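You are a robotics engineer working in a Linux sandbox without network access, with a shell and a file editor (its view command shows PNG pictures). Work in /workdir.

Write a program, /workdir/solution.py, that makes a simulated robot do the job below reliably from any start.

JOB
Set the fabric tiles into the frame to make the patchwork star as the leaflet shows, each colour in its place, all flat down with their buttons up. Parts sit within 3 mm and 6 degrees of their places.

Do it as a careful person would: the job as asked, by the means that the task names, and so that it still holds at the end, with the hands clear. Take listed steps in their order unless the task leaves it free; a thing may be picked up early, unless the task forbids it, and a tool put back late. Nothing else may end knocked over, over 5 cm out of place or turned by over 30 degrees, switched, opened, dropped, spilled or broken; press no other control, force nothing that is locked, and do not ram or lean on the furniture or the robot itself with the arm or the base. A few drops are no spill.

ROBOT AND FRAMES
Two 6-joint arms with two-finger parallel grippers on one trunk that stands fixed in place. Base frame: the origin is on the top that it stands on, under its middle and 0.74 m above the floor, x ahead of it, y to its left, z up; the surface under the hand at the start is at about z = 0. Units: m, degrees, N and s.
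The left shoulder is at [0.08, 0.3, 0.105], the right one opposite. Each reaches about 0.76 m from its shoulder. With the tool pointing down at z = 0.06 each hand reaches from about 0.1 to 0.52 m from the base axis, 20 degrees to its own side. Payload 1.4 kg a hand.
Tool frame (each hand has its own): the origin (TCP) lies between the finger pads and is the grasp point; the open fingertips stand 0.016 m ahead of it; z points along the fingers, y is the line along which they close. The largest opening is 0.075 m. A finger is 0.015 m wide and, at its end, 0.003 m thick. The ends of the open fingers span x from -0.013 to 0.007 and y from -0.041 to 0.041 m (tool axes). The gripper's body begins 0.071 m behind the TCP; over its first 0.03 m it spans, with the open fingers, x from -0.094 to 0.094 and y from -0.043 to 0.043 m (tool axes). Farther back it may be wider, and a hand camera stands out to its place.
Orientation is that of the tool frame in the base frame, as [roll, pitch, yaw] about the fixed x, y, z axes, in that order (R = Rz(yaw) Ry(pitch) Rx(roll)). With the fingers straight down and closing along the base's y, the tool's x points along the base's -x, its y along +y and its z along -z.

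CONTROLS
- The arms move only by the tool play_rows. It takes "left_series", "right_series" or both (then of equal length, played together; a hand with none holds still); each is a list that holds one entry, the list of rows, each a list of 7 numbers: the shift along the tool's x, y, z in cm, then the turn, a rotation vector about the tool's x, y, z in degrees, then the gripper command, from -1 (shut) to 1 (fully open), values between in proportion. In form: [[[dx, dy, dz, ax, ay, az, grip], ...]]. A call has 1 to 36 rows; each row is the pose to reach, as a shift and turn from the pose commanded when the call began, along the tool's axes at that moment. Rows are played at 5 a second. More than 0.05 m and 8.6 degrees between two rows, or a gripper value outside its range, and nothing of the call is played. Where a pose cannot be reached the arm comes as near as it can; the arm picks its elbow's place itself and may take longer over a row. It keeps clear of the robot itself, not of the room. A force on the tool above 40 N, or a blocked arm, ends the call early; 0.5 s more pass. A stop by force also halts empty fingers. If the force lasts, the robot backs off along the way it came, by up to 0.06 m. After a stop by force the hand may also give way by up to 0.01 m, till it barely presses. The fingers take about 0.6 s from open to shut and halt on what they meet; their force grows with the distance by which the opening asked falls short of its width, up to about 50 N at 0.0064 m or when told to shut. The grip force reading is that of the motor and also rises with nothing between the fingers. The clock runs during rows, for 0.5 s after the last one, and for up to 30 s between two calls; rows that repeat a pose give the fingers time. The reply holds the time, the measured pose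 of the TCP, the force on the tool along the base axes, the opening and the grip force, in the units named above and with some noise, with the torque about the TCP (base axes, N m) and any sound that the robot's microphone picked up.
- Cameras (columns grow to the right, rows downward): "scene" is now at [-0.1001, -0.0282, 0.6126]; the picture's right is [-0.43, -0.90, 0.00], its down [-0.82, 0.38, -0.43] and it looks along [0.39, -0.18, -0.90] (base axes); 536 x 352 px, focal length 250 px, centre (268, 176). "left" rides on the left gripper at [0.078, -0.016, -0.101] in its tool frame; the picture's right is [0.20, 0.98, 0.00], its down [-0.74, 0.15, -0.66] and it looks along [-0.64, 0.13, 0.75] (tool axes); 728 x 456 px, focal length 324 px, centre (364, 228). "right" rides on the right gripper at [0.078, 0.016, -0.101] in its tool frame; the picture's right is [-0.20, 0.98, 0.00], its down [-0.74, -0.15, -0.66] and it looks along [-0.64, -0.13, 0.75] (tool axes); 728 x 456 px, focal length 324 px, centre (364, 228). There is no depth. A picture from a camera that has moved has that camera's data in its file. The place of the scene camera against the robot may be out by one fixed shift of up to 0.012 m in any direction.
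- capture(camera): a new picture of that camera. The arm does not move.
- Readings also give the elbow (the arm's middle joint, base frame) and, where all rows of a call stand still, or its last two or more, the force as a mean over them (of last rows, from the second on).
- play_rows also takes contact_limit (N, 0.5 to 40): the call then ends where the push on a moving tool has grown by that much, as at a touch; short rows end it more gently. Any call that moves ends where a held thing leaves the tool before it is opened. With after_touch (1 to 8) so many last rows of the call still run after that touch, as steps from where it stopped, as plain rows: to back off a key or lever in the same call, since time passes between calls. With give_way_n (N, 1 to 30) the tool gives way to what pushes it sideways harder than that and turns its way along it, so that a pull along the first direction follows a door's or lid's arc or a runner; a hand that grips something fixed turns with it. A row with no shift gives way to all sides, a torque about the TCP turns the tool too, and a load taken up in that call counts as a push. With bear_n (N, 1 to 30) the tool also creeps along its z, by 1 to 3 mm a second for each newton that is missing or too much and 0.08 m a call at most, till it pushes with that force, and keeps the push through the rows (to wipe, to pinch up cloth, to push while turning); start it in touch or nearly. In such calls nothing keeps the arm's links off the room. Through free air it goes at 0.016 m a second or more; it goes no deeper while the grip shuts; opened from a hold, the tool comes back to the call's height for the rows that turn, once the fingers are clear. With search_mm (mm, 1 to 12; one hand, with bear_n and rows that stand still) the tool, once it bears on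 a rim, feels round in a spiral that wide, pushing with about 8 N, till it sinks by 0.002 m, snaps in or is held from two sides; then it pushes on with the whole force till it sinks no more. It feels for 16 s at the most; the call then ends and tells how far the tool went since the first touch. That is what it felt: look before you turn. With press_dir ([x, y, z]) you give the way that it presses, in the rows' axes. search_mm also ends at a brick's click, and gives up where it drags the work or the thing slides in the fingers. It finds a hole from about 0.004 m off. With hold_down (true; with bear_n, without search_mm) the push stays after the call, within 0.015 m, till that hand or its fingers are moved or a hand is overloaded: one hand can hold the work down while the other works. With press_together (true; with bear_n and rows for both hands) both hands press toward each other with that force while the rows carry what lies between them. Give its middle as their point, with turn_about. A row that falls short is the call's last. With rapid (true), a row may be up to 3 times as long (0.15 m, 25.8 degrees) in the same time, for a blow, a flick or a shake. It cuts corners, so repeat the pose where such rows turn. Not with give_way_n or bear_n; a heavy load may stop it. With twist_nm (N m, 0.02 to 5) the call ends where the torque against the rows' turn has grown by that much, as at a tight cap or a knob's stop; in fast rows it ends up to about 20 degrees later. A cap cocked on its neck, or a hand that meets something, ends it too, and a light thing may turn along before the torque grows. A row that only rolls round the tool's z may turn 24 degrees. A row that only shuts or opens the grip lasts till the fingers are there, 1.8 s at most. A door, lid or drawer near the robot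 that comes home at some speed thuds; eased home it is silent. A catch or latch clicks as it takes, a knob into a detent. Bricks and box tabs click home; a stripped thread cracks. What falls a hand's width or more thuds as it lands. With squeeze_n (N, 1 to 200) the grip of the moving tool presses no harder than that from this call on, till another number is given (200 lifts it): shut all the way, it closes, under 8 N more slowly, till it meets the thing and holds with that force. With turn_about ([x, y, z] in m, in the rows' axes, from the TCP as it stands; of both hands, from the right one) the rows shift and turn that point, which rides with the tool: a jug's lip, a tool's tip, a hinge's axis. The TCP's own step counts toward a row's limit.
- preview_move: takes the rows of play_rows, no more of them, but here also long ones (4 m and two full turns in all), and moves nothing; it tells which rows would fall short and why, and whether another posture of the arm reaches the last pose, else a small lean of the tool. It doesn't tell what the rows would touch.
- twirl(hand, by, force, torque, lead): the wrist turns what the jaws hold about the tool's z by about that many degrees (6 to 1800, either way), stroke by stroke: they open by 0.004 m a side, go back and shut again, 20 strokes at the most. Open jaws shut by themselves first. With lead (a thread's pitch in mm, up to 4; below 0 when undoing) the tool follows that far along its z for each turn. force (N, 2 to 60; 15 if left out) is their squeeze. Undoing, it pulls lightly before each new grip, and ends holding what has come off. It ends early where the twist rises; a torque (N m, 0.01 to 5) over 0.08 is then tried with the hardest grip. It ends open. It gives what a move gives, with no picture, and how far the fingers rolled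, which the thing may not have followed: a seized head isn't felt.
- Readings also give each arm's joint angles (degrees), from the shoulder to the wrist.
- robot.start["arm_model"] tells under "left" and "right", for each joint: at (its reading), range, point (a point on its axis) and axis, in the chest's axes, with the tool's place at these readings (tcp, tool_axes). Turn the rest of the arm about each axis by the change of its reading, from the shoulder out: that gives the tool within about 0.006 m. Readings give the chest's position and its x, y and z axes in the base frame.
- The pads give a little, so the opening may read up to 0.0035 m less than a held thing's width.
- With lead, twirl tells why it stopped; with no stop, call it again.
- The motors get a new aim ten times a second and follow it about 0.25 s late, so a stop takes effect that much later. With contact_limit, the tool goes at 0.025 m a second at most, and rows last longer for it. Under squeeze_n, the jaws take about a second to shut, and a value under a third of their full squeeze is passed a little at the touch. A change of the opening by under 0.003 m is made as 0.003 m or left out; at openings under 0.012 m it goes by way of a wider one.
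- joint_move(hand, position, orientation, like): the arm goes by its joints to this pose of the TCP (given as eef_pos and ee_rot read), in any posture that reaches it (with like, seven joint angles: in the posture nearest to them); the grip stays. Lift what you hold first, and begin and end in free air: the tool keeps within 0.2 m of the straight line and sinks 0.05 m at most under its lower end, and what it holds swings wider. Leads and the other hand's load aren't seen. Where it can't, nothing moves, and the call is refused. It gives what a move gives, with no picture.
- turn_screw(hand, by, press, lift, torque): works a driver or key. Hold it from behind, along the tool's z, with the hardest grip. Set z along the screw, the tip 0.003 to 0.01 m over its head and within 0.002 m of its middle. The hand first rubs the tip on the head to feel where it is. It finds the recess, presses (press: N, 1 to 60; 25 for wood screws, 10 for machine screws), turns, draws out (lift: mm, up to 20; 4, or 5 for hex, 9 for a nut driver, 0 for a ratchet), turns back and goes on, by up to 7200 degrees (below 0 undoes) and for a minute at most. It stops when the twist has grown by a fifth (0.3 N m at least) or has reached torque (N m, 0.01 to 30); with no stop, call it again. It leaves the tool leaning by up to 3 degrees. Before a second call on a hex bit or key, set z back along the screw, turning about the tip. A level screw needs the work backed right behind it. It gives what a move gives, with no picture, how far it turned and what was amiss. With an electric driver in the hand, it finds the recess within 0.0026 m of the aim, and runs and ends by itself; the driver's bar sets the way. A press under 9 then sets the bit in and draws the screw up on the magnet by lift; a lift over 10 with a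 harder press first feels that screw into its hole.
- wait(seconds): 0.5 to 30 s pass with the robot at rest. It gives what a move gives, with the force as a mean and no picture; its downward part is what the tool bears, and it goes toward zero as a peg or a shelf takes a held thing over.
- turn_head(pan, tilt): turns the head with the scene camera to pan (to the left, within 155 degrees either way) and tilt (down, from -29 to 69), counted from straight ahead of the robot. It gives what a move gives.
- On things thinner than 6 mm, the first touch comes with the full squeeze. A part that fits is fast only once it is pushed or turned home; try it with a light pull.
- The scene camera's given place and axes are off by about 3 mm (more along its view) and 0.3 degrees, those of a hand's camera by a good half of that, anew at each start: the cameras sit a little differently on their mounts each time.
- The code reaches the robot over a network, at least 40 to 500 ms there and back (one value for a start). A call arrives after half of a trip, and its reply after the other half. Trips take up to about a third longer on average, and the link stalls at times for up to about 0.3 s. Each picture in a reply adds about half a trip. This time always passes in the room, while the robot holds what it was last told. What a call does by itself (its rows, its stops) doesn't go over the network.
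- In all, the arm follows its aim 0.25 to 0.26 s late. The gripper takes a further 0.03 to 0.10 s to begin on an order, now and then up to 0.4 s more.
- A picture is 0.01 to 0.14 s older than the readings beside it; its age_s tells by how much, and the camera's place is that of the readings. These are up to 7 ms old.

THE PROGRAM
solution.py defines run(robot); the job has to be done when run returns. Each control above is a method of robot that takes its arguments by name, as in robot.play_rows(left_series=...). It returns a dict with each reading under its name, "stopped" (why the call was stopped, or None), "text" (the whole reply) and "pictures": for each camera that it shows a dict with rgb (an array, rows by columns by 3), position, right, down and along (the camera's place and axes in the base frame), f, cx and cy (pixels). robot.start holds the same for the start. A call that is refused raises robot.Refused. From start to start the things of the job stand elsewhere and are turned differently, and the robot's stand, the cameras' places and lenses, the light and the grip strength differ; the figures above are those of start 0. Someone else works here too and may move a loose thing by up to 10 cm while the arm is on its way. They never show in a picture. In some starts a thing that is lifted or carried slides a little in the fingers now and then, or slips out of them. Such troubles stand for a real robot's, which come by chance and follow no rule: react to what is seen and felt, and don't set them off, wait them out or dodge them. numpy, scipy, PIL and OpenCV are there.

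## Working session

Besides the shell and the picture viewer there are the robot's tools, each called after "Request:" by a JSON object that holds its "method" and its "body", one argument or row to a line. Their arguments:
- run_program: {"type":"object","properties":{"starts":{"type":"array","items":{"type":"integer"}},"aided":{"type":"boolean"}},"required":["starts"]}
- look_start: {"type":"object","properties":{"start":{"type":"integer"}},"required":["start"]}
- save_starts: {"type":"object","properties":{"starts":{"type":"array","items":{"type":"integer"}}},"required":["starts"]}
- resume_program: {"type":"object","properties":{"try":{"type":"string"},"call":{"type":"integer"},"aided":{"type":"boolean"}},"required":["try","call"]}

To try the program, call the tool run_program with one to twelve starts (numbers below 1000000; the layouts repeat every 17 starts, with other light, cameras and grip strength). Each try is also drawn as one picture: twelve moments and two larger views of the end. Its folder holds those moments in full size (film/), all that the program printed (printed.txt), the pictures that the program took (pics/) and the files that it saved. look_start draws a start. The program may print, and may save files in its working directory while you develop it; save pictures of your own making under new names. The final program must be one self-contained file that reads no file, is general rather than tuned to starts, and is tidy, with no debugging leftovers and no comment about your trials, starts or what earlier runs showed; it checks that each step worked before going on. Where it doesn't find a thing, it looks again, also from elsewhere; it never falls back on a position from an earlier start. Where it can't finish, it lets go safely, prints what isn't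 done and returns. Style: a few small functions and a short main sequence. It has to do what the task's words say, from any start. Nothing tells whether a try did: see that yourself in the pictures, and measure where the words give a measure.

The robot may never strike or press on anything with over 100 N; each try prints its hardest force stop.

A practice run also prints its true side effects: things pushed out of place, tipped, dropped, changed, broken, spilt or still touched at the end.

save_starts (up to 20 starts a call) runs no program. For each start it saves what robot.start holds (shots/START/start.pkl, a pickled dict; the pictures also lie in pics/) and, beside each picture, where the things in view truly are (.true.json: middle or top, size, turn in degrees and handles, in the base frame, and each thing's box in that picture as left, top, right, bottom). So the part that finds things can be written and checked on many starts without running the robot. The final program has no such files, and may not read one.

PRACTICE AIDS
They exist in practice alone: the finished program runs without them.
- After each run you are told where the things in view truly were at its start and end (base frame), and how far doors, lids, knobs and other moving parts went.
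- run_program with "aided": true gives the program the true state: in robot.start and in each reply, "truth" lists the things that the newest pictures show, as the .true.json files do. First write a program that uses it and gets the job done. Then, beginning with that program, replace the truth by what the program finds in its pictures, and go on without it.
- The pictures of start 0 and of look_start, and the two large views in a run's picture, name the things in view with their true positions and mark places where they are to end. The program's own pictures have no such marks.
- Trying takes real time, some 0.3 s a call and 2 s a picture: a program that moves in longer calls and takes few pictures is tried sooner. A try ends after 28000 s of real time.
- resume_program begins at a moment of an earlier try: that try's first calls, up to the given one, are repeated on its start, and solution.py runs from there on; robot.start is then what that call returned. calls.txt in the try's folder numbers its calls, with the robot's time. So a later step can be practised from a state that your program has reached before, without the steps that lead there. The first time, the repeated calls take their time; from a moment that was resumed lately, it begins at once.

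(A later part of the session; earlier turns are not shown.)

```bash
cd /workdir && cat src/a_geom.py src/b_view.py
```

```text
"""Sets the fabric tiles into the frame to make the patchwork star of the leaflet."""
from functools import cached_property

import cv2
import numpy as np
from scipy.spatial.transform import Rotation

DEG = np.pi / 180
UP = np.array([0.0, 0.0, 1.0])


# ---------------------------------------------------------------- poses

def rot(axis, angle):
    c, s = np.cos(angle), np.sin(angle)
    i, j = {"x": (1, 2), "y": (2, 0), "z": (0, 1)}[axis]
    R = np.eye(3)
    R[i, i] = R[j, j] = c
    R[i, j], R[j, i] = -s, s
    return R


def pose(R=np.eye(3), p=(0, 0, 0)):
    T = np.eye(4)
    T[:3, :3], T[:3, 3] = R, p
    return T


def inv(T):
    return pose(T[:3, :3].T, -T[:3, :3].T @ T[:3, 3])


def apply(T, points):
    return np.asarray(points) @ T[:3, :3].T + T[:3, 3]


def shifted(T, by):
    return pose(T[:3, :3], T[:3, 3] + by)


def from_twist(v):
    return pose(cv2.Rodrigues(np.array(v[3:], float))[0], v[:3])


def twist(T):
    """The shift and the rotation vector of a pose."""
    return np.r_[T[:3, 3], Rotation.from_matrix(T[:3, :3]).as_rotvec()]


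def unit(v):
    return v / (np.linalg.norm(v, axis=-1, keepdims=True) + 1e-12)


def tilt(T):
    return np.arccos(np.clip(T[2, 2], -1, 1))


def jacobian(function, x, steps):
    """The pose function(x) and how it changes, in its own axes, along each of the steps."""
    T = function(x)
    changes = inv(T) @ np.array([function(x + 1e-6 * step) for step in steps])
    return T, changes[:, [0, 1, 2, 2, 0, 1], [3, 3, 3, 1, 2, 0]].T / 1e-6


# ---------------------------------------------------------------- the arms' geometry
# Joints: azimuth, shoulder, elbow, wrist pitch, wrist yaw, roll. side is 1 (left) or -1 (right).

FINGERS_DOWN = np.diag([-1.0, 1.0, -1.0])
WRIST_TO_TCP = np.array([0.044, 0.0, 0.1663])
JOINT_RANGE = np.array([[-140, -80, -80, -170, -80, -112], [140, 110, 81, -5, 80, 112]]) * DEG


def arm_foot(side):
    return np.array([0.06, 0.3 * side, 0.0])


def arm_chain(side, q):
    """The places of foot, shoulder, elbow, forearm's end and wrist."""
    s, c = np.sin(np.cumsum(q[1:4])), np.cos(np.cumsum(q[1:4]))
    out = np.cumsum([0, 0.02, 0.264 * s[0], 0.245 * c[1] + 0.06 * s[1], -0.074 * s[2]])
    up = np.cumsum([0, 0.105, 0.264 * c[0], 0.06 * c[1] - 0.245 * s[1], -0.074 * c[2]])
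    return arm_foot(side) + np.array([out * np.cos(q[0]), out * np.sin(q[0]), up]).T


def forward(side, q):
    R = rot("z", q[0]) @ rot("y", q[1] + q[2] + q[3]) @ rot("x", q[4]) @ rot("z", q[5]) @ FINGERS_DOWN
    return pose(R, arm_chain(side, q)[-1] + R @ WRIST_TO_TCP)


def inverse(side, T):
    """The joint angles for a tool pose, whether in range or not."""
    wrist = apply(T, -WRIST_TO_TCP) - arm_foot(side)
    azimuth = np.arctan2(wrist[1], wrist[0])
    M = rot("z", -azimuth) @ T[:3, :3] @ FINGERS_DOWN
    pitch = np.arctan2(M[0, 2], M[2, 2])
    out = np.hypot(wrist[0], wrist[1]) - 0.02 + 0.074 * np.sin(pitch)
    up = wrist[2] - 0.105 + 0.074 * np.cos(pitch)
    a, b = 0.264, np.hypot(0.245, 0.06)
    d = min(max(np.hypot(out, up), 0.02), a + b - 1e-6)
    shoulder = np.arctan2(out, up) - np.arccos((a * a + d * d - b * b) / (2 * a * d))
    elbow = np.pi - np.arccos((a * a + b * b - d * d) / (2 * a * b)) - np.arctan2(0.245, 0.06)
    return np.array([azimuth, shoulder, elbow, pitch - shoulder - elbow,
                     np.arcsin(np.clip(-M[1, 2], -1, 1)), np.arctan2(M[1, 0], M[1, 1])])


def in_range(q):
    return bool(np.all((q > JOINT_RANGE[0]) & (q < JOINT_RANGE[1])))


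# ---------------------------------------------------------------- pictures

class View:
    """A picture, the pose of its camera, and which of its pixels the robot doesn't hide."""

    def __init__(self, picture, camera, solids=(), margin=5):
        self.rgb = picture["rgb"].astype(np.float32)
        self.camera, self.focal = camera, picture["f"]
        self.centre = np.array([picture["cx"], picture["cy"]]) - 0.5
        self.clear = np.zeros(self.rgb.shape[:2], np.float32)
        self.clear[3:-3, 3:-3] = 1
        for solid in solids:
            self.hide(solid, margin)

    def hide(self, solid, margin):
        hull = cv2.convexHull(np.clip(self.project(solid), -9000, 9000).astype(np.int32))
        cv2.fillConvexPoly(self.clear, hull, 0)
        cv2.polylines(self.clear, [hull], True, 0, 2 * margin)

    def project(self, points):
        local = apply(inv(self.camera), points)
        return local[..., :2] / np.maximum(local[..., 2:], 0.005) * self.focal + self.centre

    def on_plane(self, pixels, height):
        xy = (np.asarray(pixels) - self.centre) / self.focal
        rays = np.concatenate([xy, np.ones_like(xy[..., :1])], -1) @ self.camera[:3, :3].T
        return self.camera[:3, 3] + rays * (height - self.camera[2, 3]) / np.minimum(rays[..., 2:], -0.01)

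    def scale(self, points):
        """Pixels per metre at the points."""
        return self.focal / np.maximum(apply(inv(self.camera), points)[..., 2], 0.005)

    @cached_property
    def brightness(self):
        return cv2.GaussianBlur(self.rgb @ np.float32([0.5, 0.4, 0.1]), (0, 0), 0.7)


def camera_pose(picture):
    axes = np.c_[picture["right"], picture["down"], picture["along"]]
    return pose(Rotation.from_matrix(axes).as_matrix(), picture["position"])


def sample(image, pixels):
    """The image's values at an array of pixels of shape (rows, columns, 2)."""
    return cv2.remap(image, pixels.astype(np.float32), None, cv2.INTER_LINEAR)


def peaks(response, offsets):
    """Where each row of the response is highest, between samples, and how high."""
    rows, j = np.arange(len(response)), response[:, 1:-1].argmax(1) + 1
    before, top, after = response[rows, j - 1], response[rows, j], response[rows, j + 1]
    part = np.clip(0.5 * (after - before) / np.maximum(2 * top - before - after, 1e-6), -1, 1)
    return offsets[j] + part * (offsets[1] - offsets[0]), top * (top >= np.maximum(before, after))


def fit_edges(view, measure, start, prior, spread, reaches):
    """Fits a pose to the edges that measure(pose, reach) finds, held to a prior pose.

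    Gives the pose, the information that the edges hold on it, and the share of them that fit."""
    T, stiffness = start, np.linalg.inv(spread)
    for reach in reaches:
        points, normals, found, weights = measure(T, reach)
        if len(points) < 8:
            return T, np.zeros((6, 6)), 0.0
        for _ in range(3):
            misses = [((view.project(apply(T @ from_twist(step), points)) - found) * normals).sum(1)
                      for step in np.vstack([np.zeros(6), 1e-6 * np.eye(6)])]
            miss, slopes = misses[0], (np.array(misses[1:]) - misses[0]) / 1e-6
            trusted = slopes * weights / (1 + (miss / (0.3 * reach)) ** 2)
            information = trusted @ slopes.T
            pull = trusted @ miss + stiffness @ twist(inv(prior) @ T)
            T = T @ from_twist(-np.linalg.solve(information + stiffness, pull))
    return T, information, float(np.mean((abs(miss) < 1.2) & (weights > 0)))


def search(score, spread, blurs, count=1500):
    """Narrows in on the vector with the best score(vectors, blur), by rounds of random trials."""
    random = np.random.default_rng(0)
    mean = np.zeros(len(spread))
    for blur in blurs:
        trials = random.multivariate_normal(mean, spread, count, check_valid="ignore")
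        best = trials[np.argsort(-score(trials, blur))[:25]]
        mean, spread = best.mean(0), 1.3 * np.cov(best.T)
    return best[0]


def moved_copies(T, twists, points):
    turns = Rotation.from_rotvec(twists[:, 3:]).as_matrix()
    return apply(T, points @ turns.transpose(0, 2, 1) + twists[:, None, :3])


# ---------------------------------------------------------------- the frame

CELL = 0.046
FRAME_HALF = 0.105
FRAME_FLOOR = 0.006
FRAME_TOP = 0.018
RIB, RIM_INSIDE, RIM_OUTSIDE = range(3)


def frame_lines():
    """Points along the ribs' crests and the rim's edges, the way across each, and its kind."""
    lines = [((CELL, -0.085, 0.016), (CELL, 0.085, 0.016), RIB, 40),
             ((CELL + 0.008, 0.008, 0.016), (CELL + 0.037, 0.037, 0.016), RIB, 10),
             ((CELL + 0.037, -0.037, 0.016), (CELL + 0.008, -0.008, 0.016), RIB, 10),
             ((0.09075, -0.085, FRAME_TOP), (0.09075, 0.085, FRAME_TOP), RIM_INSIDE, 30),
             ((FRAME_HALF, -0.1, FRAME_TOP), (FRAME_HALF, 0.1, FRAME_TOP), RIM_OUTSIDE, 30)]
    rows = [np.r_[R @ point, R @ unit(np.cross(np.subtract(b, a), UP)), kind]
            for R in (rot("z", k * np.pi / 2) for k in range(4))
            for a, b, kind, count in lines for point in np.linspace(a, b, count)]
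    rows = np.array(rows)
    return rows[:, :3], rows[:, 3:6], rows[:, 6]


FRAME_POINTS, FRAME_ACROSS, FRAME_KINDS = frame_lines()


def frame_edges(view, T, reach):
    points, across = apply(T, FRAME_POINTS), FRAME_ACROSS @ T[:3, :3].T
    pixels = view.project(points)
    along = unit(view.project(points + 1e-3 * np.cross(across, T[:3, 2])) - pixels)
    normals = np.c_[along[:, 1], -along[:, 0]]
    offsets = np.arange(-reach, reach + 0.1, 0.5)

    def slope(aside):
        at = pixels[:, None] + normals[:, None] * (offsets + aside[:, None])[..., None]
        return sample(view.brightness, at + normals[:, None] / 2) - sample(view.brightness, at - normals[:, None] / 2)

    half_rib = 0.0014 * view.scale(points) * (FRAME_KINDS == RIB)
    rise, fall = slope(-half_rib), -slope(half_rib)
    ridge = np.where(np.minimum(rise, fall) > 0, 2 * rise * fall / (abs(rise + fall) + 1e-6), 0)
    shift, strength = peaks(np.where((FRAME_KINDS == RIB)[:, None], ridge, rise), offsets)
    faces_away = ((view.camera[:3, 3] - points) * across).sum(1) < -0.003
    seen = (sample(view.clear, pixels[None])[0] > 0.99) & (faces_away | (FRAME_KINDS != RIM_OUTSIDE))
    found = pixels + normals * shift[:, None]
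    return FRAME_POINTS[seen], normals[seen], found[seen], 1.0 * (strength[seen] > 2.5)


def fit_frame(view, prior, spread):
    """The frame's pose in a view; where the prior is vague, its ribs are searched for first."""
    start = prior
    if np.trace(spread[:3, :3]) > 0.003 ** 2:
        ridges = cv2.morphologyEx(np.log(view.brightness + 10), cv2.MORPH_TOPHAT, np.ones((13, 13)))
        ridges = np.clip(ridges, 0, 0.6) * view.clear

        def score(twists, blur):
            image = cv2.GaussianBlur(ridges, (0, 0), blur) - cv2.GaussianBlur(ridges, (0, 0), 3 * blur)
            ribs = moved_copies(prior, twists, FRAME_POINTS[FRAME_KINDS == RIB][::2])
            return sample(image, view.project(ribs)).sum(1)

        start = prior @ from_twist(search(score, spread, (6, 5, 4, 4, 3, 3, 2, 2)))
    return fit_edges(view, lambda T, reach: frame_edges(view, T, reach), start, prior, spread, (8, 5, 3, 2))


# ---------------------------------------------------------------- calibration

class Calibration:
    """A Kalman filter on each arm's errors (joint zeros, sag, camera mount) and the frame's place."""

    ARM_SPREAD = np.r_[[2.5 * DEG] * 6, 0.3 * DEG, 0.4 * DEG, 0.007, 0.007, [0.0013] * 3, [0.15 * DEG] * 3]
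    SAG = np.array([0.25 * DEG, 0.5 * DEG, -0.02, -0.015])
    BACKLASH = np.array([0.18, 0.06, 0.0, 0.06, 0.09, 0.05]) * DEG
    PLAY = np.diag([0.0005] * 3 + [0.15 * DEG] * 3) ** 2
    PART = {1: slice(3, 19), -1: slice(19, 35)}

    def __init__(self):
        self.state = np.zeros(35)
        self.spread = np.diag(np.r_[np.ones(3), self.ARM_SPREAD, self.ARM_SPREAD] ** 2)

    def guess_frame(self, x, y, yaw):
        self.state[:3] = x, y, yaw
        self.spread[:3], self.spread[:, :3] = 0, 0
        self.spread[:3, :3] = np.diag([0.01, 0.01, 2 * DEG]) ** 2

    def frame(self, state=None):
        x, y, yaw = (self.state if state is None else state)[:3]
        return pose(rot("z", yaw), (x, y, 0))

    def joint_errors(self, side, q, state=None):
        own = (self.state if state is None else state)[self.PART[side]]
        pitch = np.cumsum(q[1:4])
        loads = [np.sin(pitch[0]), np.cos(pitch[1]), np.sin(pitch[2]), np.sin(q[4])]
        return own[:6] + np.r_[0, (self.SAG + own[6:10]) * loads, 0]

    def tool(self, arm, state=None):
        slack = self.BACKLASH * np.clip((arm.aim - arm.q) / (0.2 * DEG), -1, 1)
        return forward(arm.side, arm.q + self.joint_errors(arm.side, arm.q, state) - slack)

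    def camera(self, arm, state=None):
        own = (self.state if state is None else state)[self.PART[arm.side]]
        return self.tool(arm, state) @ arm.mount @ from_twist(own[10:])

    def frame_from(self, arm, state):
        return jacobian(lambda x: inv(self.camera(arm, x)) @ self.frame(x), state, np.eye(len(state)))

    def update(self, arm, view):
        """Learns from the frame in a hand's view. Gives the frame's pose in the camera's axes, or None."""
        drift = np.r_[0.0002, 0.0002, 0.1 * DEG, 0.02 * self.ARM_SPREAD, 0.02 * self.ARM_SPREAD]
        P = self.spread + np.diag(drift ** 2)
        expected, J = self.frame_from(arm, self.state)
        T, information, share = fit_frame(view, view.camera @ expected, J @ P @ J.T + self.PLAY)
        if share < 0.5:
            return None
        seen, state = inv(view.camera) @ T, self.state
        noise = np.linalg.inv(information + np.eye(6)) + self.PLAY
        for _ in range(3):
            expected, J = self.frame_from(arm, state)
            gain = P @ J.T @ np.linalg.inv(J @ P @ J.T + noise)
            state = self.state + gain @ (twist(inv(expected) @ seen) + J @ (state - self.state))
        P = P - gain @ J @ P
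        self.state, self.spread = state, (P + P.T) / 2
        return seen


def read_joints(name, side, reply):
    """The joint angles that best agree with both the joints' and the tool's readings."""
    a = reply[name + "_joint angles"]
    q = np.array([-side * a[0], a[1], a[3] - 90, a[4] - 90, side * (a[5] - 90), side * a[6]]) * DEG
    turn = Rotation.from_euler("xyz", reply[name + "_ee_rot"], degrees=True).as_matrix()
    T, J = jacobian(lambda x: forward(side, x), q, np.eye(6))
    weights = np.array([4.0, 4.0, 4.0, 0.7, 0.7, 0.7]) ** 2
    miss = twist(inv(T) @ pose(turn, reply[name + "_eef_pos"]))
    return q + np.linalg.solve(J.T * weights @ J + np.eye(6), J.T * weights @ miss)


FINGER = np.array([[0.005, 0, 0.016], [-0.003, 0, 0.016], [0.005, 0.003, 0.016], [-0.003, 0.003, 0.016],
                   [0.003, 0.009, -0.004], [-0.016, 0, 0.0], [-0.07, 0, -0.05], [-0.065, 0.03, -0.066],
                   [0.0, 0, -0.055], [0.0, 0.023, -0.055], [-0.03, 0.026, -0.071], [-0.03, 0, -0.071]])
PALM = np.array([[x, y, z] for x in (-0.09, -0.022) for y in (-0.046, 0.046) for z in (-0.1, -0.064)])


def gripper_solids(tool, gap):
    finger = FINGER + [0, gap / 2, 0]
    return [apply(tool, part) for part in (finger, finger * [1, -1, 1], PALM)]
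```

```bash
cd /workdir && cat src/c_tile.py src/d_arm.py
```

```text
# ---------------------------------------------------------------- colours
# A hue is (log red/blue, log green over the mean of red and blue): shadows hardly change it.
# Each surface has the two ends of its range of hues, and how far it strays from that range.

HUES = {"red": (0.55, -0.12, 1.25, -0.45, 0.09), "teal": (-0.45, 0.30, -1.0, 0.55, 0.14),
        "yellow": (1.3, 0.34, 2.0, 0.62, 0.10), "cream": (0.29, 0.042, 0.36, 0.052, 0.04),
        "blue": (-0.2, -0.04, -0.7, -0.09, 0.07), "wood": (0.53, 0.07, 0.88, 0.075, 0.05),
        "board": (0.05, 0.002, 0.12, 0.008, 0.04), "floor": (0.38, -0.015, 0.5, -0.015, 0.04)}


def hue_of(rgb):
    red, green, blue = np.moveaxis(np.log(rgb + 3), -1, 0)
    return np.stack([red - blue, 2 * green - red - blue], -1)


def hue_miss(hue, name):
    """The way from a surface's range of hues to each hue."""
    a, b = np.reshape(np.float32(HUES[name][:4]), (2, 2)) * np.float32([1, 2])
    return hue - a - np.clip((hue - a) @ (b - a) / ((b - a) @ (b - a)), 0, 1)[..., None] * (b - a)


def colour_cast(view):
    """How far the hues of the table and the boards lie from their usual ones in this picture."""
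    pixels = np.mgrid[0:view.rgb.shape[1]:5, 0:view.rgb.shape[0]:5].T
    spots, rgb = view.on_plane(pixels, 0), view.rgb[::5, ::5]
    useful = (view.clear[::5, ::5] > 0) & (abs(spots[..., 0] - 0.26) < 0.26) & (rgb.min(-1) > 35) & (rgb.max(-1) < 245)
    misses = (hue_of(rgb[useful])[:, None] - [[0.08, 0.01], [0.59, 0.14], [0.43, -0.02]]).reshape(-1, 2)
    cast = np.zeros(2)
    for width in (0.1, 0.1, 0.07, 0.07, 0.05, 0.05):
        weights = np.exp(-0.5 * ((misses - cast) ** 2).sum(1) / width ** 2)
        cast = weights @ misses / (weights.sum() + 10)
    return cast.astype(np.float32)


def colour_maps(view, blur=0.8):
    """For each surface, how likely each pixel shows it."""
    rgb = cv2.GaussianBlur(view.rgb, (0, 0), blur)
    hue, grain = hue_of(rgb) - colour_cast(view), 1.5 / (rgb.min(-1) + 3)
    odds = {}
    for name, (*_, stray) in HUES.items():
        variance = stray ** 2 + grain ** 2
        odds[name] = (1 + (hue_miss(hue, name) ** 2).sum(-1) / (6 * variance)) ** -4
    total = sum(odds.values()) + 1e-4
    return {name: value / total for name, value in odds.items()}


# ---------------------------------------------------------------- tiles
# A tile's origin lies on its underside, under the button.

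THICKNESS = 0.012
HEIGHT = 0.024
BUTTON_RADIUS = 0.007
ROUNDING = 0.0025
INSET = 0.002


def circle(count):
    angles = np.arange(count) * 2 * np.pi / count
    return np.c_[np.cos(angles), np.sin(angles), np.zeros(count)]


BUTTON = np.vstack([circle(32) * r + z * UP for r, z in
                    ((BUTTON_RADIUS, THICKNESS), (BUTTON_RADIUS, HEIGHT - 0.001), (BUTTON_RADIUS - 0.001, HEIGHT))])


class Shape:
    """The padded prism that fills a cell of the frame, given by the cell's corners."""

    def __init__(self, cell, turns):
        self.cell = np.c_[np.array(cell) * CELL, np.zeros(len(cell))]
        self.turns = [pose(rot("z", k * 2 * np.pi / turns)) for k in range(turns)]
        self.outward = np.cross(unit(np.roll(self.cell, -1, 0) - self.cell), UP)
        self.core = np.vstack([self.corners(INSET + ROUNDING, z) for z in (ROUNDING, THICKNESS - ROUNDING)])
        ball = np.vstack([circle(16) * np.cos(a) + np.sin(a) * UP for a in np.arange(-90, 91, 30) * DEG])
        self.body = (self.core[:, None] + ROUNDING * ball).reshape(-1, 3)
        self.radius = np.linalg.norm(self.body[:, :2], axis=1).max()
        self.patches = self.surface()

    def corners(self, inset, height):
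        before = np.roll(self.outward, 1, 0)
        mitres = (self.outward + before) / (1 + (self.outward * before).sum(1, keepdims=True))
        return self.cell - inset * mitres + height * UP

    def surface(self):
        """Small patches that cover the body: their middles, and their normals times their areas."""
        rim, step = self.corners(INSET + 0.0007, 0), self.radius / 7
        grid = np.mgrid[-7:8, -7:8, 0:1].reshape(3, -1).T * step
        grid = grid[(((grid[:, None] - rim) * self.outward).sum(2) < 0).all(1)]
        area = cv2.contourArea(rim[:, :2].astype(np.float32)) / len(grid)
        rows = [np.r_[point + z * UP, way * area * UP] for point in grid for z, way in ((0, -1), (THICKNESS, 1))]
        for a, b, normal in zip(rim, np.roll(rim, -1, 0), self.outward):
            rows += [np.r_[a + (b - a) * (k + 0.5) / 10 + z * UP, normal * np.linalg.norm(b - a) * THICKNESS / 20]
                     for k in range(10) for z in (0.25 * THICKNESS, 0.75 * THICKNESS)]
        return np.array(rows)

    def lowest(self, turns):
        """How high the lowest point lies over the origin, for rotation matrices."""
        return np.minimum((turns[..., 2, :] @ self.core.T).min(-1) - ROUNDING, (turns[..., 2, :] @ BUTTON.T).min(-1))


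LARGE_SQUARE = Shape([(-1, -1), (1, -1), (1, 1), (-1, 1)], 4)
SMALL_SQUARE = Shape([(-0.5, -0.5), (0.5, -0.5), (0.5, 0.5), (-0.5, 0.5)], 4)
INRADIUS = 1 - 0.5 ** 0.5
TRIANGLE = np.array([(0, 0), (1, 0), (0, 1)]) - INRADIUS
SMALL_TRIANGLE = Shape(TRIANGLE, 1)
LARGE_TRIANGLE = Shape(TRIANGLE * 2 ** 0.5, 1)
SHAPES = {"red": LARGE_SQUARE, "teal": SMALL_TRIANGLE, "yellow": SMALL_TRIANGLE,
          "cream": LARGE_TRIANGLE, "blue": SMALL_SQUARE}
BUTTON_PATCHES = np.array(
    [np.r_[0.65 * BUTTON_RADIUS * n + HEIGHT * UP, UP * np.pi * BUTTON_RADIUS ** 2 / 10] for n in circle(10)]
    + [np.r_[BUTTON_RADIUS * n + z * UP, n * np.pi * BUTTON_RADIUS * 0.0008]
       for n in circle(10) for z in (0.014, 0.018, 0.022)])


def coverage(view, image, patches, turns, places):
    """For many poses, the sum of the image over the pixels that a convex solid covers."""
    points = patches[:, :3] @ turns.transpose(0, 2, 1) + places[:, None]
    towards = np.einsum("nij,ni->nj", turns, view.camera[:3, 3] - places)
    facing = towards @ patches[:, 3:].T - (patches[:, :3] * patches[:, 3:]).sum(1)
    areas = np.maximum(facing, 0) * (view.scale(places) ** 3 / view.focal)[:, None]
    return (areas * sample(image, view.project(points))).sum(1)


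def outline(view, T, solid, spacing=3):
    """Points along the outline of a convex solid as the view shows it, with its normals there."""
    pixels = view.project(apply(T, solid))
    ring = cv2.convexHull(pixels.astype(np.float32), returnPoints=False)[:, 0]
    ring = np.r_[ring, ring[0]]
    steps = np.diff(pixels[ring], axis=0)
    run = np.r_[0, np.cumsum(np.linalg.norm(steps, axis=1))]
    at = np.linspace(0, run[-1], int(np.clip(run[-1] / spacing, 12, 300)), endpoint=False)
    along = unit(steps[np.searchsorted(run, at, side="right") - 1])
    return np.array([np.interp(at, run, axis) for axis in solid[ring].T]).T, np.c_[along[:, 1], -along[:, 0]]


def depth_inside(view, T, solid, pixels):
    """How many pixels inside a convex solid's outline each pixel lies."""
    hull = cv2.convexHull(view.project(apply(T, solid)).astype(np.float32))
    return np.array([cv2.pointPolygonTest(hull, (float(u), float(v)), True) for u, v in pixels])


def colour_step(strips):
    """For strips of colours that run outward, how far each sample is like the inside, whatever its shade."""
    inside, outside = strips[:, 1:5].mean(1), strips[:, -5:-1].mean(1)
    step, shade = inside - outside, unit(inside + outside)
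    step = step - 0.85 * shade * (step * shade).sum(1, keepdims=True)
    return (strips * unit(step)[:, None]).sum(2)


def tile_edges(view, maps, colour, T, reach):
    shape = SHAPES[colour]
    (body, body_normals), (button, button_normals) = outline(view, T, shape.body), outline(view, T, BUTTON)
    points, normals = np.vstack([body, button]), np.vstack([body_normals, button_normals])
    pixels, on_button = view.project(apply(T, points)), np.arange(len(points)) >= len(body)
    if apply(inv(T), view.camera[:3, 3])[2] > THICKNESS:
        seen = np.where(on_button, points[:, 2] > THICKNESS + 0.002, depth_inside(view, T, BUTTON, pixels) < -3)
    else:
        seen = ~on_button | (depth_inside(view, T, shape.body, pixels) < -3)
    seen &= sample(view.clear, pixels[None])[0] > 0.99
    offsets = np.arange(-reach - 1.5, reach + 1.6, 0.5)
    at = pixels[:, None] + normals[:, None] * offsets[:, None]
    aside = normals[:, None, ::-1] * [1, -1]

    def strips(image):
        return np.mean([sample(image, at + k * aside) for k in (-1.5, 0, 1.5)], 0)

    inside = np.where(on_button[:, None], strips(maps["wood"]), strips(maps[colour]))
    shift, strength = peaks(inside[:, :-6] - inside[:, 6:], offsets[3:-3])
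    good = strength > 0.25
    if reach <= FINE:
        good = inside[:, :4].mean(1) > 0.3
        inside = colour_step(strips(view.rgb))
        shift, strength = peaks(inside[:, :-4] - inside[:, 4:], offsets[2:-2])
        good &= strength > 4
    return points[seen], normals[seen], (pixels + normals * shift[:, None])[seen], 1.0 * good[seen]


FINE = 3


def star_pattern():
    """Each colour's places in the frame, in the order of the leaflet's steps."""
    near, far = 1 - INRADIUS, 1 + INRADIUS
    first = {"red": (0, 0, 0), "teal": (far, near, -90), "yellow": (far, -near, 0),
             "cream": (1 + 2 * INRADIUS, 0, -45), "blue": (1.5, 1.5, 0)}
    return {colour: [quarter @ pose(rot("z", turn * DEG), (x * CELL, y * CELL, FRAME_FLOOR))
                     for quarter in LARGE_SQUARE.turns[:4 if x else 1]]
            for colour, (x, y, turn) in first.items()}


PLACES = star_pattern()


# ---------------------------------------------------------------- moving an arm

FULL_OPENING = 0.075
PINCH = np.array([0.001, 0.0, 0.012])


class Trouble(Exception):
    """A step didn't work."""


def friction(q):
    """How far each joint trails its aim."""
    return np.array([0.38, 0.6 + 1.05 * np.sin(max(q[1], -0.2)), 0.7, 0.48, 0.5, 0.5]) * DEG


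class Arm:
    """One arm: q holds its joints' readings, aim the joint angles that were last commanded."""

    def __init__(self, robot, name, calibration):
        self.robot, self.name, self.calibration = robot, name, calibration
        self.side = 1 if name == "left" else -1
        self.opening = FULL_OPENING
        self.read(robot.start)
        self.mount = inv(forward(self.side, self.q)) @ camera_pose(robot.start["pictures"][name])
        self.aim = self.q
        self.read(robot.joint_move(hand=name, position=robot.start[name + "_eef_pos"],
                                   orientation=robot.start[name + "_ee_rot"]))

    def read(self, reply):
        self.q = read_joints(self.name, self.side, reply)
        self.gap = reply[self.name + "_finger_gap"]

    @property
    def tool(self):
        return self.calibration.tool(self)

    def joints_for(self, T):
        """What the joints read when the tool truly has this pose."""
        q = inverse(self.side, T)
        return q - self.calibration.joint_errors(self.side, q - self.calibration.joint_errors(self.side, q))

    def play(self, aims, **options):
        """Runs through a list of aims, in as many rows and calls as that takes."""
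        steps = []
        for before, aim in zip([self.aim] + aims, aims):
            change = twist(inv(forward(self.side, before)) @ forward(self.side, aim))
            count = int(max(np.linalg.norm(change[:3]) / 0.046, np.linalg.norm(change[3:]) / (8 * DEG))) + 1
            steps += list(np.linspace(before, aim, count + 1)[1:])
        for first in range(0, len(steps), 36):
            part, origin = steps[first:first + 36], inv(forward(self.side, self.aim))
            rows = [np.r_[twist(origin @ forward(self.side, aim)) * np.repeat([100, 1 / DEG], 3),
                          2 * self.opening / FULL_OPENING - 1].tolist() for aim in part]
            reply = self.robot.play_rows(**{self.name + "_series": [rows]}, **options)
            self.read(reply)
            self.aim = part[-1]
            if reply["stopped"]:
                self.aim = self.q
                raise Trouble(reply["stopped"])

    def follow(self, path, rest=2, **options):
        """Moves through tool poses, with each joint's aim ahead of it by its friction."""
        aims, aim, at = [], self.aim, self.joints_for(self.tool)
        for q in map(self.joints_for, path):
            moving = abs(q - at) > 0.12 * DEG
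            aim = np.where(moving, q + np.sign(q - at) * (friction(q) + Calibration.BACKLASH), aim)
            at = np.where(moving, q, at)
            aims.append(aim)
        self.play(aims + [aim] * rest, **options)

    def slide(self, T, step=0.01, **options):
        """Moves straight to a nearby pose."""
        start = self.tool
        change = twist(inv(start) @ T)
        count = int((np.linalg.norm(change[:3]) + 0.1 * np.linalg.norm(change[3:])) / step) + 1
        self.follow([start @ from_twist(change * (k + 1) / count) for k in range(count)], **options)

    def settle(self, T, within, tries=8):
        """Nudges the wrist's joints until the fingertips stand over their place in the pose."""
        goal = T @ pose(p=PINCH)
        for _ in range(tries):
            now, J = jacobian(lambda q: forward(self.side, q) @ pose(p=PINCH), inverse(self.side, self.tool), np.eye(6))
            miss = np.r_[goal[:3, 3] - now[:3, 3], twist(goal @ inv(now))[3:]]
            debug("settle", np.r_[miss[:3] * 1000, miss[3:] / DEG], (self.aim - self.q) / DEG)
            if np.linalg.norm(miss[3:5]) > 1.5 * DEG or abs(miss[2]) > 0.003:
                self.slide(T)
            elif np.linalg.norm(miss[:2]) > within or abs(miss[5]) > within / 0.06:
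                effect = np.vstack([now[:2, :3] @ J[:3, 3:], now[2, :3] @ J[3:, 3:]])
                self.nudge(np.r_[0, 0, 0, np.linalg.solve(effect, miss[[0, 1, 5]])],
                           0.6 * within / np.array([1, 1, 1, 0.25, 0.18, 0.06]))
            else:
                return

    def nudge(self, change, least):
        way = np.sign(change)
        lead = np.maximum(way * (self.aim - self.q), 0.85 * friction(self.q) + 2 * Calibration.BACKLASH)
        lead = np.where(way * (self.aim - self.q) > 0.2 * DEG, way * (self.aim - self.q), lead)
        self.play([np.where(abs(change) > least, self.q + change + way * lead, self.aim)] * 2)

    def grip(self, opening, **options):
        self.opening = opening
        self.play([self.aim] * 2, **options)

    def look(self):
        picture = self.robot.capture(camera=self.name)["pictures"][self.name]
        return View(picture, self.calibration.camera(self), gripper_solids(self.tool, self.gap))
```

```bash
cd /workdir && cat dev/e4.py dev/spy.py dev/base.py; cat dev/e3.py | head -80
```

```text
def grasp_pose(turn,lean):
    return pose(rot('z',turn)@rot('y',lean)@FINGERS_DOWN,(0,0,.0185))@pose(p=-PINCH)
def truepose(t):
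    h=t['size'][0]/2;n=t['name'];off=0
    if 'triangle' in n: off=-h+((.046 if 'small' in n else .06505)*INRADIUS-.002)
    return pose(rot('z',t['yaw']*DEG),t['centre'])@pose(p=(off,off,-.012))
def travel(a,T):
    T0=a.tool;q0,q1=inverse(a.side,T0),inverse(a.side,T);n=int(abs(q1-q0).max()/(5*DEG))+2;P=[]
    for s in np.linspace(0,1,n+1)[1:]:
        X=forward(a.side,q0+(q1-q0)*s);X[2,3]=max(X[2,3],min(T0[2,3],T[2,3]));P.append(X)
    a.follow(P)
def fit(v,col,T0,sp,coarse=.006):
    maps=colour_maps(v);sh=SHAPES[col];body=(2*maps[col]-1)*v.clear;but=(2*maps['wood']-1-body)*v.clear
    def score(x,b):
        R=Rotation.from_euler('z',x[:,2:]).as_matrix()@T0[:3,:3];P=T0[:3,3]+x*[1,1,0]
        return coverage(v,body,sh.patches,R,P)+.5*coverage(v,but,BUTTON_PATCHES,R,P)
    x=search(score,np.diag([coarse,coarse,.05])**2,[1]*4,300) if coarse else np.zeros(3)
    T1=pose(rot('z',x[2])@T0[:3,:3],T0[:3,3]+x*[1,1,0])
    T,info,share=fit_edges(v,lambda T,r:tile_edges(v,maps,col,T,r),T1,T1,np.diag(sp)**2,(8,6,4,4,3,2))
    debug('fit',col,mm(inv(T0)@T),round(share,2));return T
def run(robot):
    cal=Calibration();tr=robot.start['truth'];fr=[t for t in tr if 'frame' in t['name']][0]
    cal.guess_frame(*fr['centre'][:2],fr['yaw']*DEG)
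    arms=[Arm(robot,n,cal) for n in ('left','right')]
    for a in arms:
        a.park=forward(a.side,np.array([10*a.side,-5,25,-20,0,0])*DEG);travel(a,a.park)
    free={c:list(p) for c,p in PLACES.items()}
    for a in arms:
        c=cal.frame()[:3,3];d=c-arm_foot(a.side);az=np.arctan2(d[1],d[0])
        for roll,back in ((0,.1),(-80,.1),(0,.0),(80,.1)):
            R=rot('z',az+roll*DEG)@FINGERS_DOWN;T=pose(R,c+R[:,0]*back+[0,0,.08])
            if in_range(a.joints_for(T)):
                travel(a,T);v=a.look();e=inv(v.camera)@cal.frame();s=cal.update(a,v);debug('cal',None if s is None else mm(inv(e)@s))
        for t in tr:
            if 'tile' not in t['name'] or t['tilt'] or t['centre'][1]*a.side<0 or not .2<t['centre'][0]<.49: continue
            T0=truepose(t)
            def plan(T0,col):
                best=None
                for k,S in enumerate(free[col]):
                    for U in SHAPES[col].turns:
                        for turn in np.arange(0,360,15):
                            G=grasp_pose(turn*DEG,0);Q=[a.joints_for(shifted(X@G,h*UP)) for X in (T0,cal.frame()@S@U) for h in (0,.04)]
                            if all(map(in_range,Q)):
                                cost=Q[0][5]**2+Q[2][5]**2+Q[2][1]
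                                if best is None or cost<best[0]: best=cost,k,S@U,G
                return best
            col={'large sq':'red','small sq':'blue','large tr':'cream'}.get(t['name'][:8],'teal')
            p=plan(T0,col)
            if p is None: debug('no plan',t);continue
            a.opening=.075;travel(a,shifted(T0@p[3],.04*UP));v=a.look()
            if col=='teal':
                m=colour_maps(v);u=v.project(T0[:3,3]).astype(int);sl=np.s_[max(0,u[1]-45):u[1]+45,u[0]-45:u[0]+45];col=max(('teal','yellow'),key=lambda c:m[c][sl].sum())
                p=plan(T0,col)
                if p is None: continue
                if col=='yellow': travel(a,shifted(T0@p[3],.04*UP));v=a.look()
            debug('=====',a.name,col,t['centre'])
            _,k,S,G=p;free[col].pop(k)
            T=fit(v,col,T0,[.01,.01,.002,.01,.01,.2]);keep('look',v,col=col,T=T,tool=a.tool)
            a.opening=.03;a.slide(shifted(T@G,.014*UP));a.settle(shifted(T@G,.014*UP),.001);a.slide(T@G,.005)
            debug('at grasp',mm(inv(T)@a.tool@inv(G)),_ST['last'][a.name+'_wrist_force'])
            a.grip(0,squeeze_n=20);debug('gap',a.gap,_ST['last'][a.name+'_grip_force'],_ST['last'][a.name+'_wrist_force'])
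            v=a.look();T=fit(v,col,T,[.003,.003,.0005,.02,.02,.1],0);H=inv(a.tool)@T;keep('shut',v,col=col,T=T,tool=a.tool)
            a.slide(shifted(a.tool,.04*UP));v=a.look();T=fit(v,col,a.tool@H,[.003,.003,.0005,.03,.03,.1],0);H=inv(a.tool)@T;keep('lift',v,col=col,T=T,tool=a.tool)
            debug('in hand',mm(G@H),a.gap)
            goal=lambda h:shifted(cal.frame()@S,h*UP)@inv(H)
            travel(a,goal(.042));a.slide(goal(.026))
            v=a.look();T=fit(v,col,a.tool@H,[.003,.003,.0005,.03,.03,.1],0);keep('over',v,col=col,T=T,tool=a.tool,F=cal.frame(),S=S)
            C=inv(v.camera)@a.tool@H
            v.hide(apply(T,SHAPES[col].body),4);e=inv(v.camera)@cal.frame();s=cal.update(a,v);debug('cal',None if s is None else mm(inv(e)@s))
            H=inv(a.tool)@cal.camera(a)@C
            a.slide(goal(.016),.005);a.settle(goal(.016),.0005)
            v=a.look();keep('entry',v,col=col,T=a.tool@H,tool=a.tool,F=cal.frame(),S=S)
            for h in (.009,.003):
                a.slide(shifted(a.tool,(goal(h)[2,3]-a.tool[2,3])*UP),.003);debug('down',mm(inv(cal.frame()@S)@a.tool@H),_ST['last'][a.name+'_wrist_force'])
            v=a.look();keep('in',v,col=col,T=a.tool@H,tool=a.tool,F=cal.frame(),S=S)
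            a.grip(.026);a.slide(shifted(a.tool,.038*UP));a.grip(.075)
            v=a.look();keep('after',v,col=col,tool=a.tool,F=cal.frame(),S=S)
            fit(v,col,cal.frame()@S,[.003,.003,.003,.05,.05,.1],0)
            F=[x for x in _ST['truth'] if 'frame' in x['name']][0];Ft=pose(rot('z',F['yaw']*DEG),[*F['centre'][:2],0])
            x=min([x for x in _ST['truth'] if x['name']==t['name']],key=lambda x:np.linalg.norm(x['centre']-(Ft@S)[:3,3]))
            debug('TRUE',mm(inv(Ft@S)@truepose(x)),x['tilt'],F['centre'],F['yaw'])
        travel(a,a.park)
import pickle as _pickle
np.set_printoptions(precision=2,suppress=True,linewidth=200)
_LOG=open('debug.txt','w');_KEEP=[];_ST=dict(n=0,clock=0,truth=None)
def debug(*a): print('[%d %.0f]'%(_ST['n'],_ST['clock']),*a,file=_LOG,flush=True)
def mm(T): v=twist(T);return np.r_[v[:3]*1000,v[3:]/DEG]
def keep(tag,view,**kw):
    _KEEP.append(dict(tag=tag,n=_ST['n'],pic=dict(rgb=view.rgb.astype(np.uint8),f=view.focal,cx=view.centre[0]+.5,cy=view.centre[1]+.5),cam=view.camera.copy(),clear=np.packbits(view.clear>0),truth=_ST['truth'],**kw))
class Spy:
    def __init__(s,r): s.r=r;s.start=r.start;s.Refused=r.Refused;_ST['truth']=r.start.get('truth')
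    def __getattr__(s,k):
        def f(**kw):
            try: o=getattr(s.r,k)(**kw)
            except s.Refused as e: debug('REFUSED',k,e);raise
            _ST['n']+=1;_ST['clock']=o.get('clock',_ST['clock']);_ST['last']=o
            if 'truth' in o: _ST['truth']=o['truth']
            x=[l for l in o['text'].split('\n') if not l.startswith(('clock','left_','right_','chest','head pan','taken')) and 'joints allow' not in l]
            if x or o.get('stopped'): debug('TEXT',k,x)
            return o
        return f
_run=run
def run(robot):
    try: _run(Spy(robot))
    finally: _pickle.dump(_KEEP,open('keep.pkl','wb'))
import glob,pickle,time,sys
for _f in sorted(glob.glob('/workdir/src/*.py')): exec(compile(open(_f).read(),_f,'exec'))
np.set_printoptions(precision=2,suppress=True,linewidth=170)
class A0: pass
def fake(l,mount=None):
    a=A0();a.name=l['arm'];a.side=1 if a.name=='left' else -1
    r=l['r'] if 'r' in l else l['rs'][2]
    a.q=read_joints(a.name,a.side,r);a.aim=inverse(a.side,l['cmd']);a.gap=r[a.name+'_finger_gap']
    a.mount=mount if mount is not None else inv(forward(a.side,a.q))@camera_pose(l['pic'])
    return a
def mm(T): v=twist(T);return np.r_[v[:3]*1000,v[3:]/DEG]
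def dots(im,uv,col,k=1,r=1):
    for u in np.reshape(uv,(-1,2)):
        if abs(u).max()<3000: cv2.circle(im,tuple(np.int32(((u+.5)*k-.5)*16)),int(16*r),col,-1,cv2.LINE_AA,4)
def sheet(ims,n,fn='v/a.png'):
    ims=list(ims)
    while len(ims)%n: ims.append(np.zeros_like(ims[0]))
    cv2.imwrite(fn,np.vstack([np.hstack(ims[i:i+n]) for i in range(0,len(ims),n)]))
import pickle
HAND=np.array([[.085,0,-.11,.04],[-.06,.03,-.09,.035],[-.06,-.03,-.09,.035],[-.044,0,-.17,.05]])
def ok(side,T,y0):
    P=HAND[:,:3]@T[:3,:3].T+T[:3,3];r=HAND[:,3]
    return ik(side,T) is not None and np.all(P[:,1]-r>y0-.56) and np.all(P[:,0]+r<.535+.3*P[:,2]) and np.all(np.hypot(P[:,0]-.06,P[:,1]-.3*side)>r+.07) and np.all(np.hypot(P[:,0]+.02,P[:,1])>r+.05) and np.all(P[:,2]-r>.05)
def run(robot):
    rng=np.random.default_rng(int(robot.start['pictures']['scene']['f']*10))
    things={}
    def note(r):
        for t in r['truth']: things[(t['name'],round(t['centre'][0],2),round(t['centre'][1],2))]=t
    note(robot.start)
    fr=[t for t in things.values() if 'frame' in t['name']][0]
    c=np.array(fr['centre']);y0=c[1]
    log=[]
    arms=[Arm(robot,n) for n in ('left','right')]
    def snap(a,kind,t=None):
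        r=robot.capture(camera=a.name if a else 'scene');note(r)
        log.append(dict(kind=kind,arm=a and a.name,cmd=a and a.cmd,r=a and a.r,pic=list(r['pictures'].values())[0],truth=r['truth'],target=t,frame=fr))
    for a in arms:
        a.park=fk(a.side,np.radians([15*a.side,-15,35,-20,0,0]))
        a.grip=-.2
        a.move(a.park)
    snap(None,'scene')
    for dy in (.3,-.3):
        robot.turn_head(pan=float(np.degrees(np.arctan2(y0+dy,.4))),tilt=55);snap(None,'scene')
    robot.turn_head(pan=float(np.degrees(np.arctan2(y0,.4))),tilt=55)
    def up(a):
        for z in (.11,.1,.09,.08,.07):
            T=a.cmd.copy();T[2,3]=z
            if z>a.cmd[2,3] and ik(a.side,T) is not None: a.move(T);return
    for a in arms:
        base=np.array([.06,.3*a.side])
        def view(P,dist,spread):
            d=P[:2]-base;az=np.arctan2(d[1],d[0])
            for k in range(3000):
                s=k/3000
                R=rot('z',az)@rot('y',-rng.normal(.3*s,.03+.4*s))@rot('z',rng.uniform(-1,1)*(spread+s*1.5))@DOWN
                Ts=[pose(R,P-R@[.003-off,0,.016+x]) for x,off in dist]
                if all(ok(a.side,T,y0) for T in Ts): return Ts
        for n in range(5):
            d=c[:2]-base;far=max(0,np.linalg.norm(d)-.45)
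            Ts=view(c+np.r_[rng.uniform(-.03,.03,2)-d/np.linalg.norm(d)*far,0],[(rng.uniform(.06,.09),.04)],.4 if far else 1.5)
            if Ts: a.move(Ts[0],hold=3);snap(a,'frame')
        tl=[t for t in things.values() if 'tile' in t['name'] and t['centre'][1]*a.side>0]
        for t in sorted(tl,key=lambda t:a.side*np.arctan2(t['centre'][1]-base[1],t['centre'][0]-base[0])):
            Ts=view(np.array(t['centre']),[(.065,.02),(.03,0)],1.)
            if Ts is None: print('no view',t['centre']);continue
            for T in Ts: a.move(T,hold=3);snap(a,'tile',t)
            a.move(Ts[0]);up(a)
        snap(None,'scene')
        a.move(a.park)
    pickle.dump((log,things),open('log.pkl','wb'))
```

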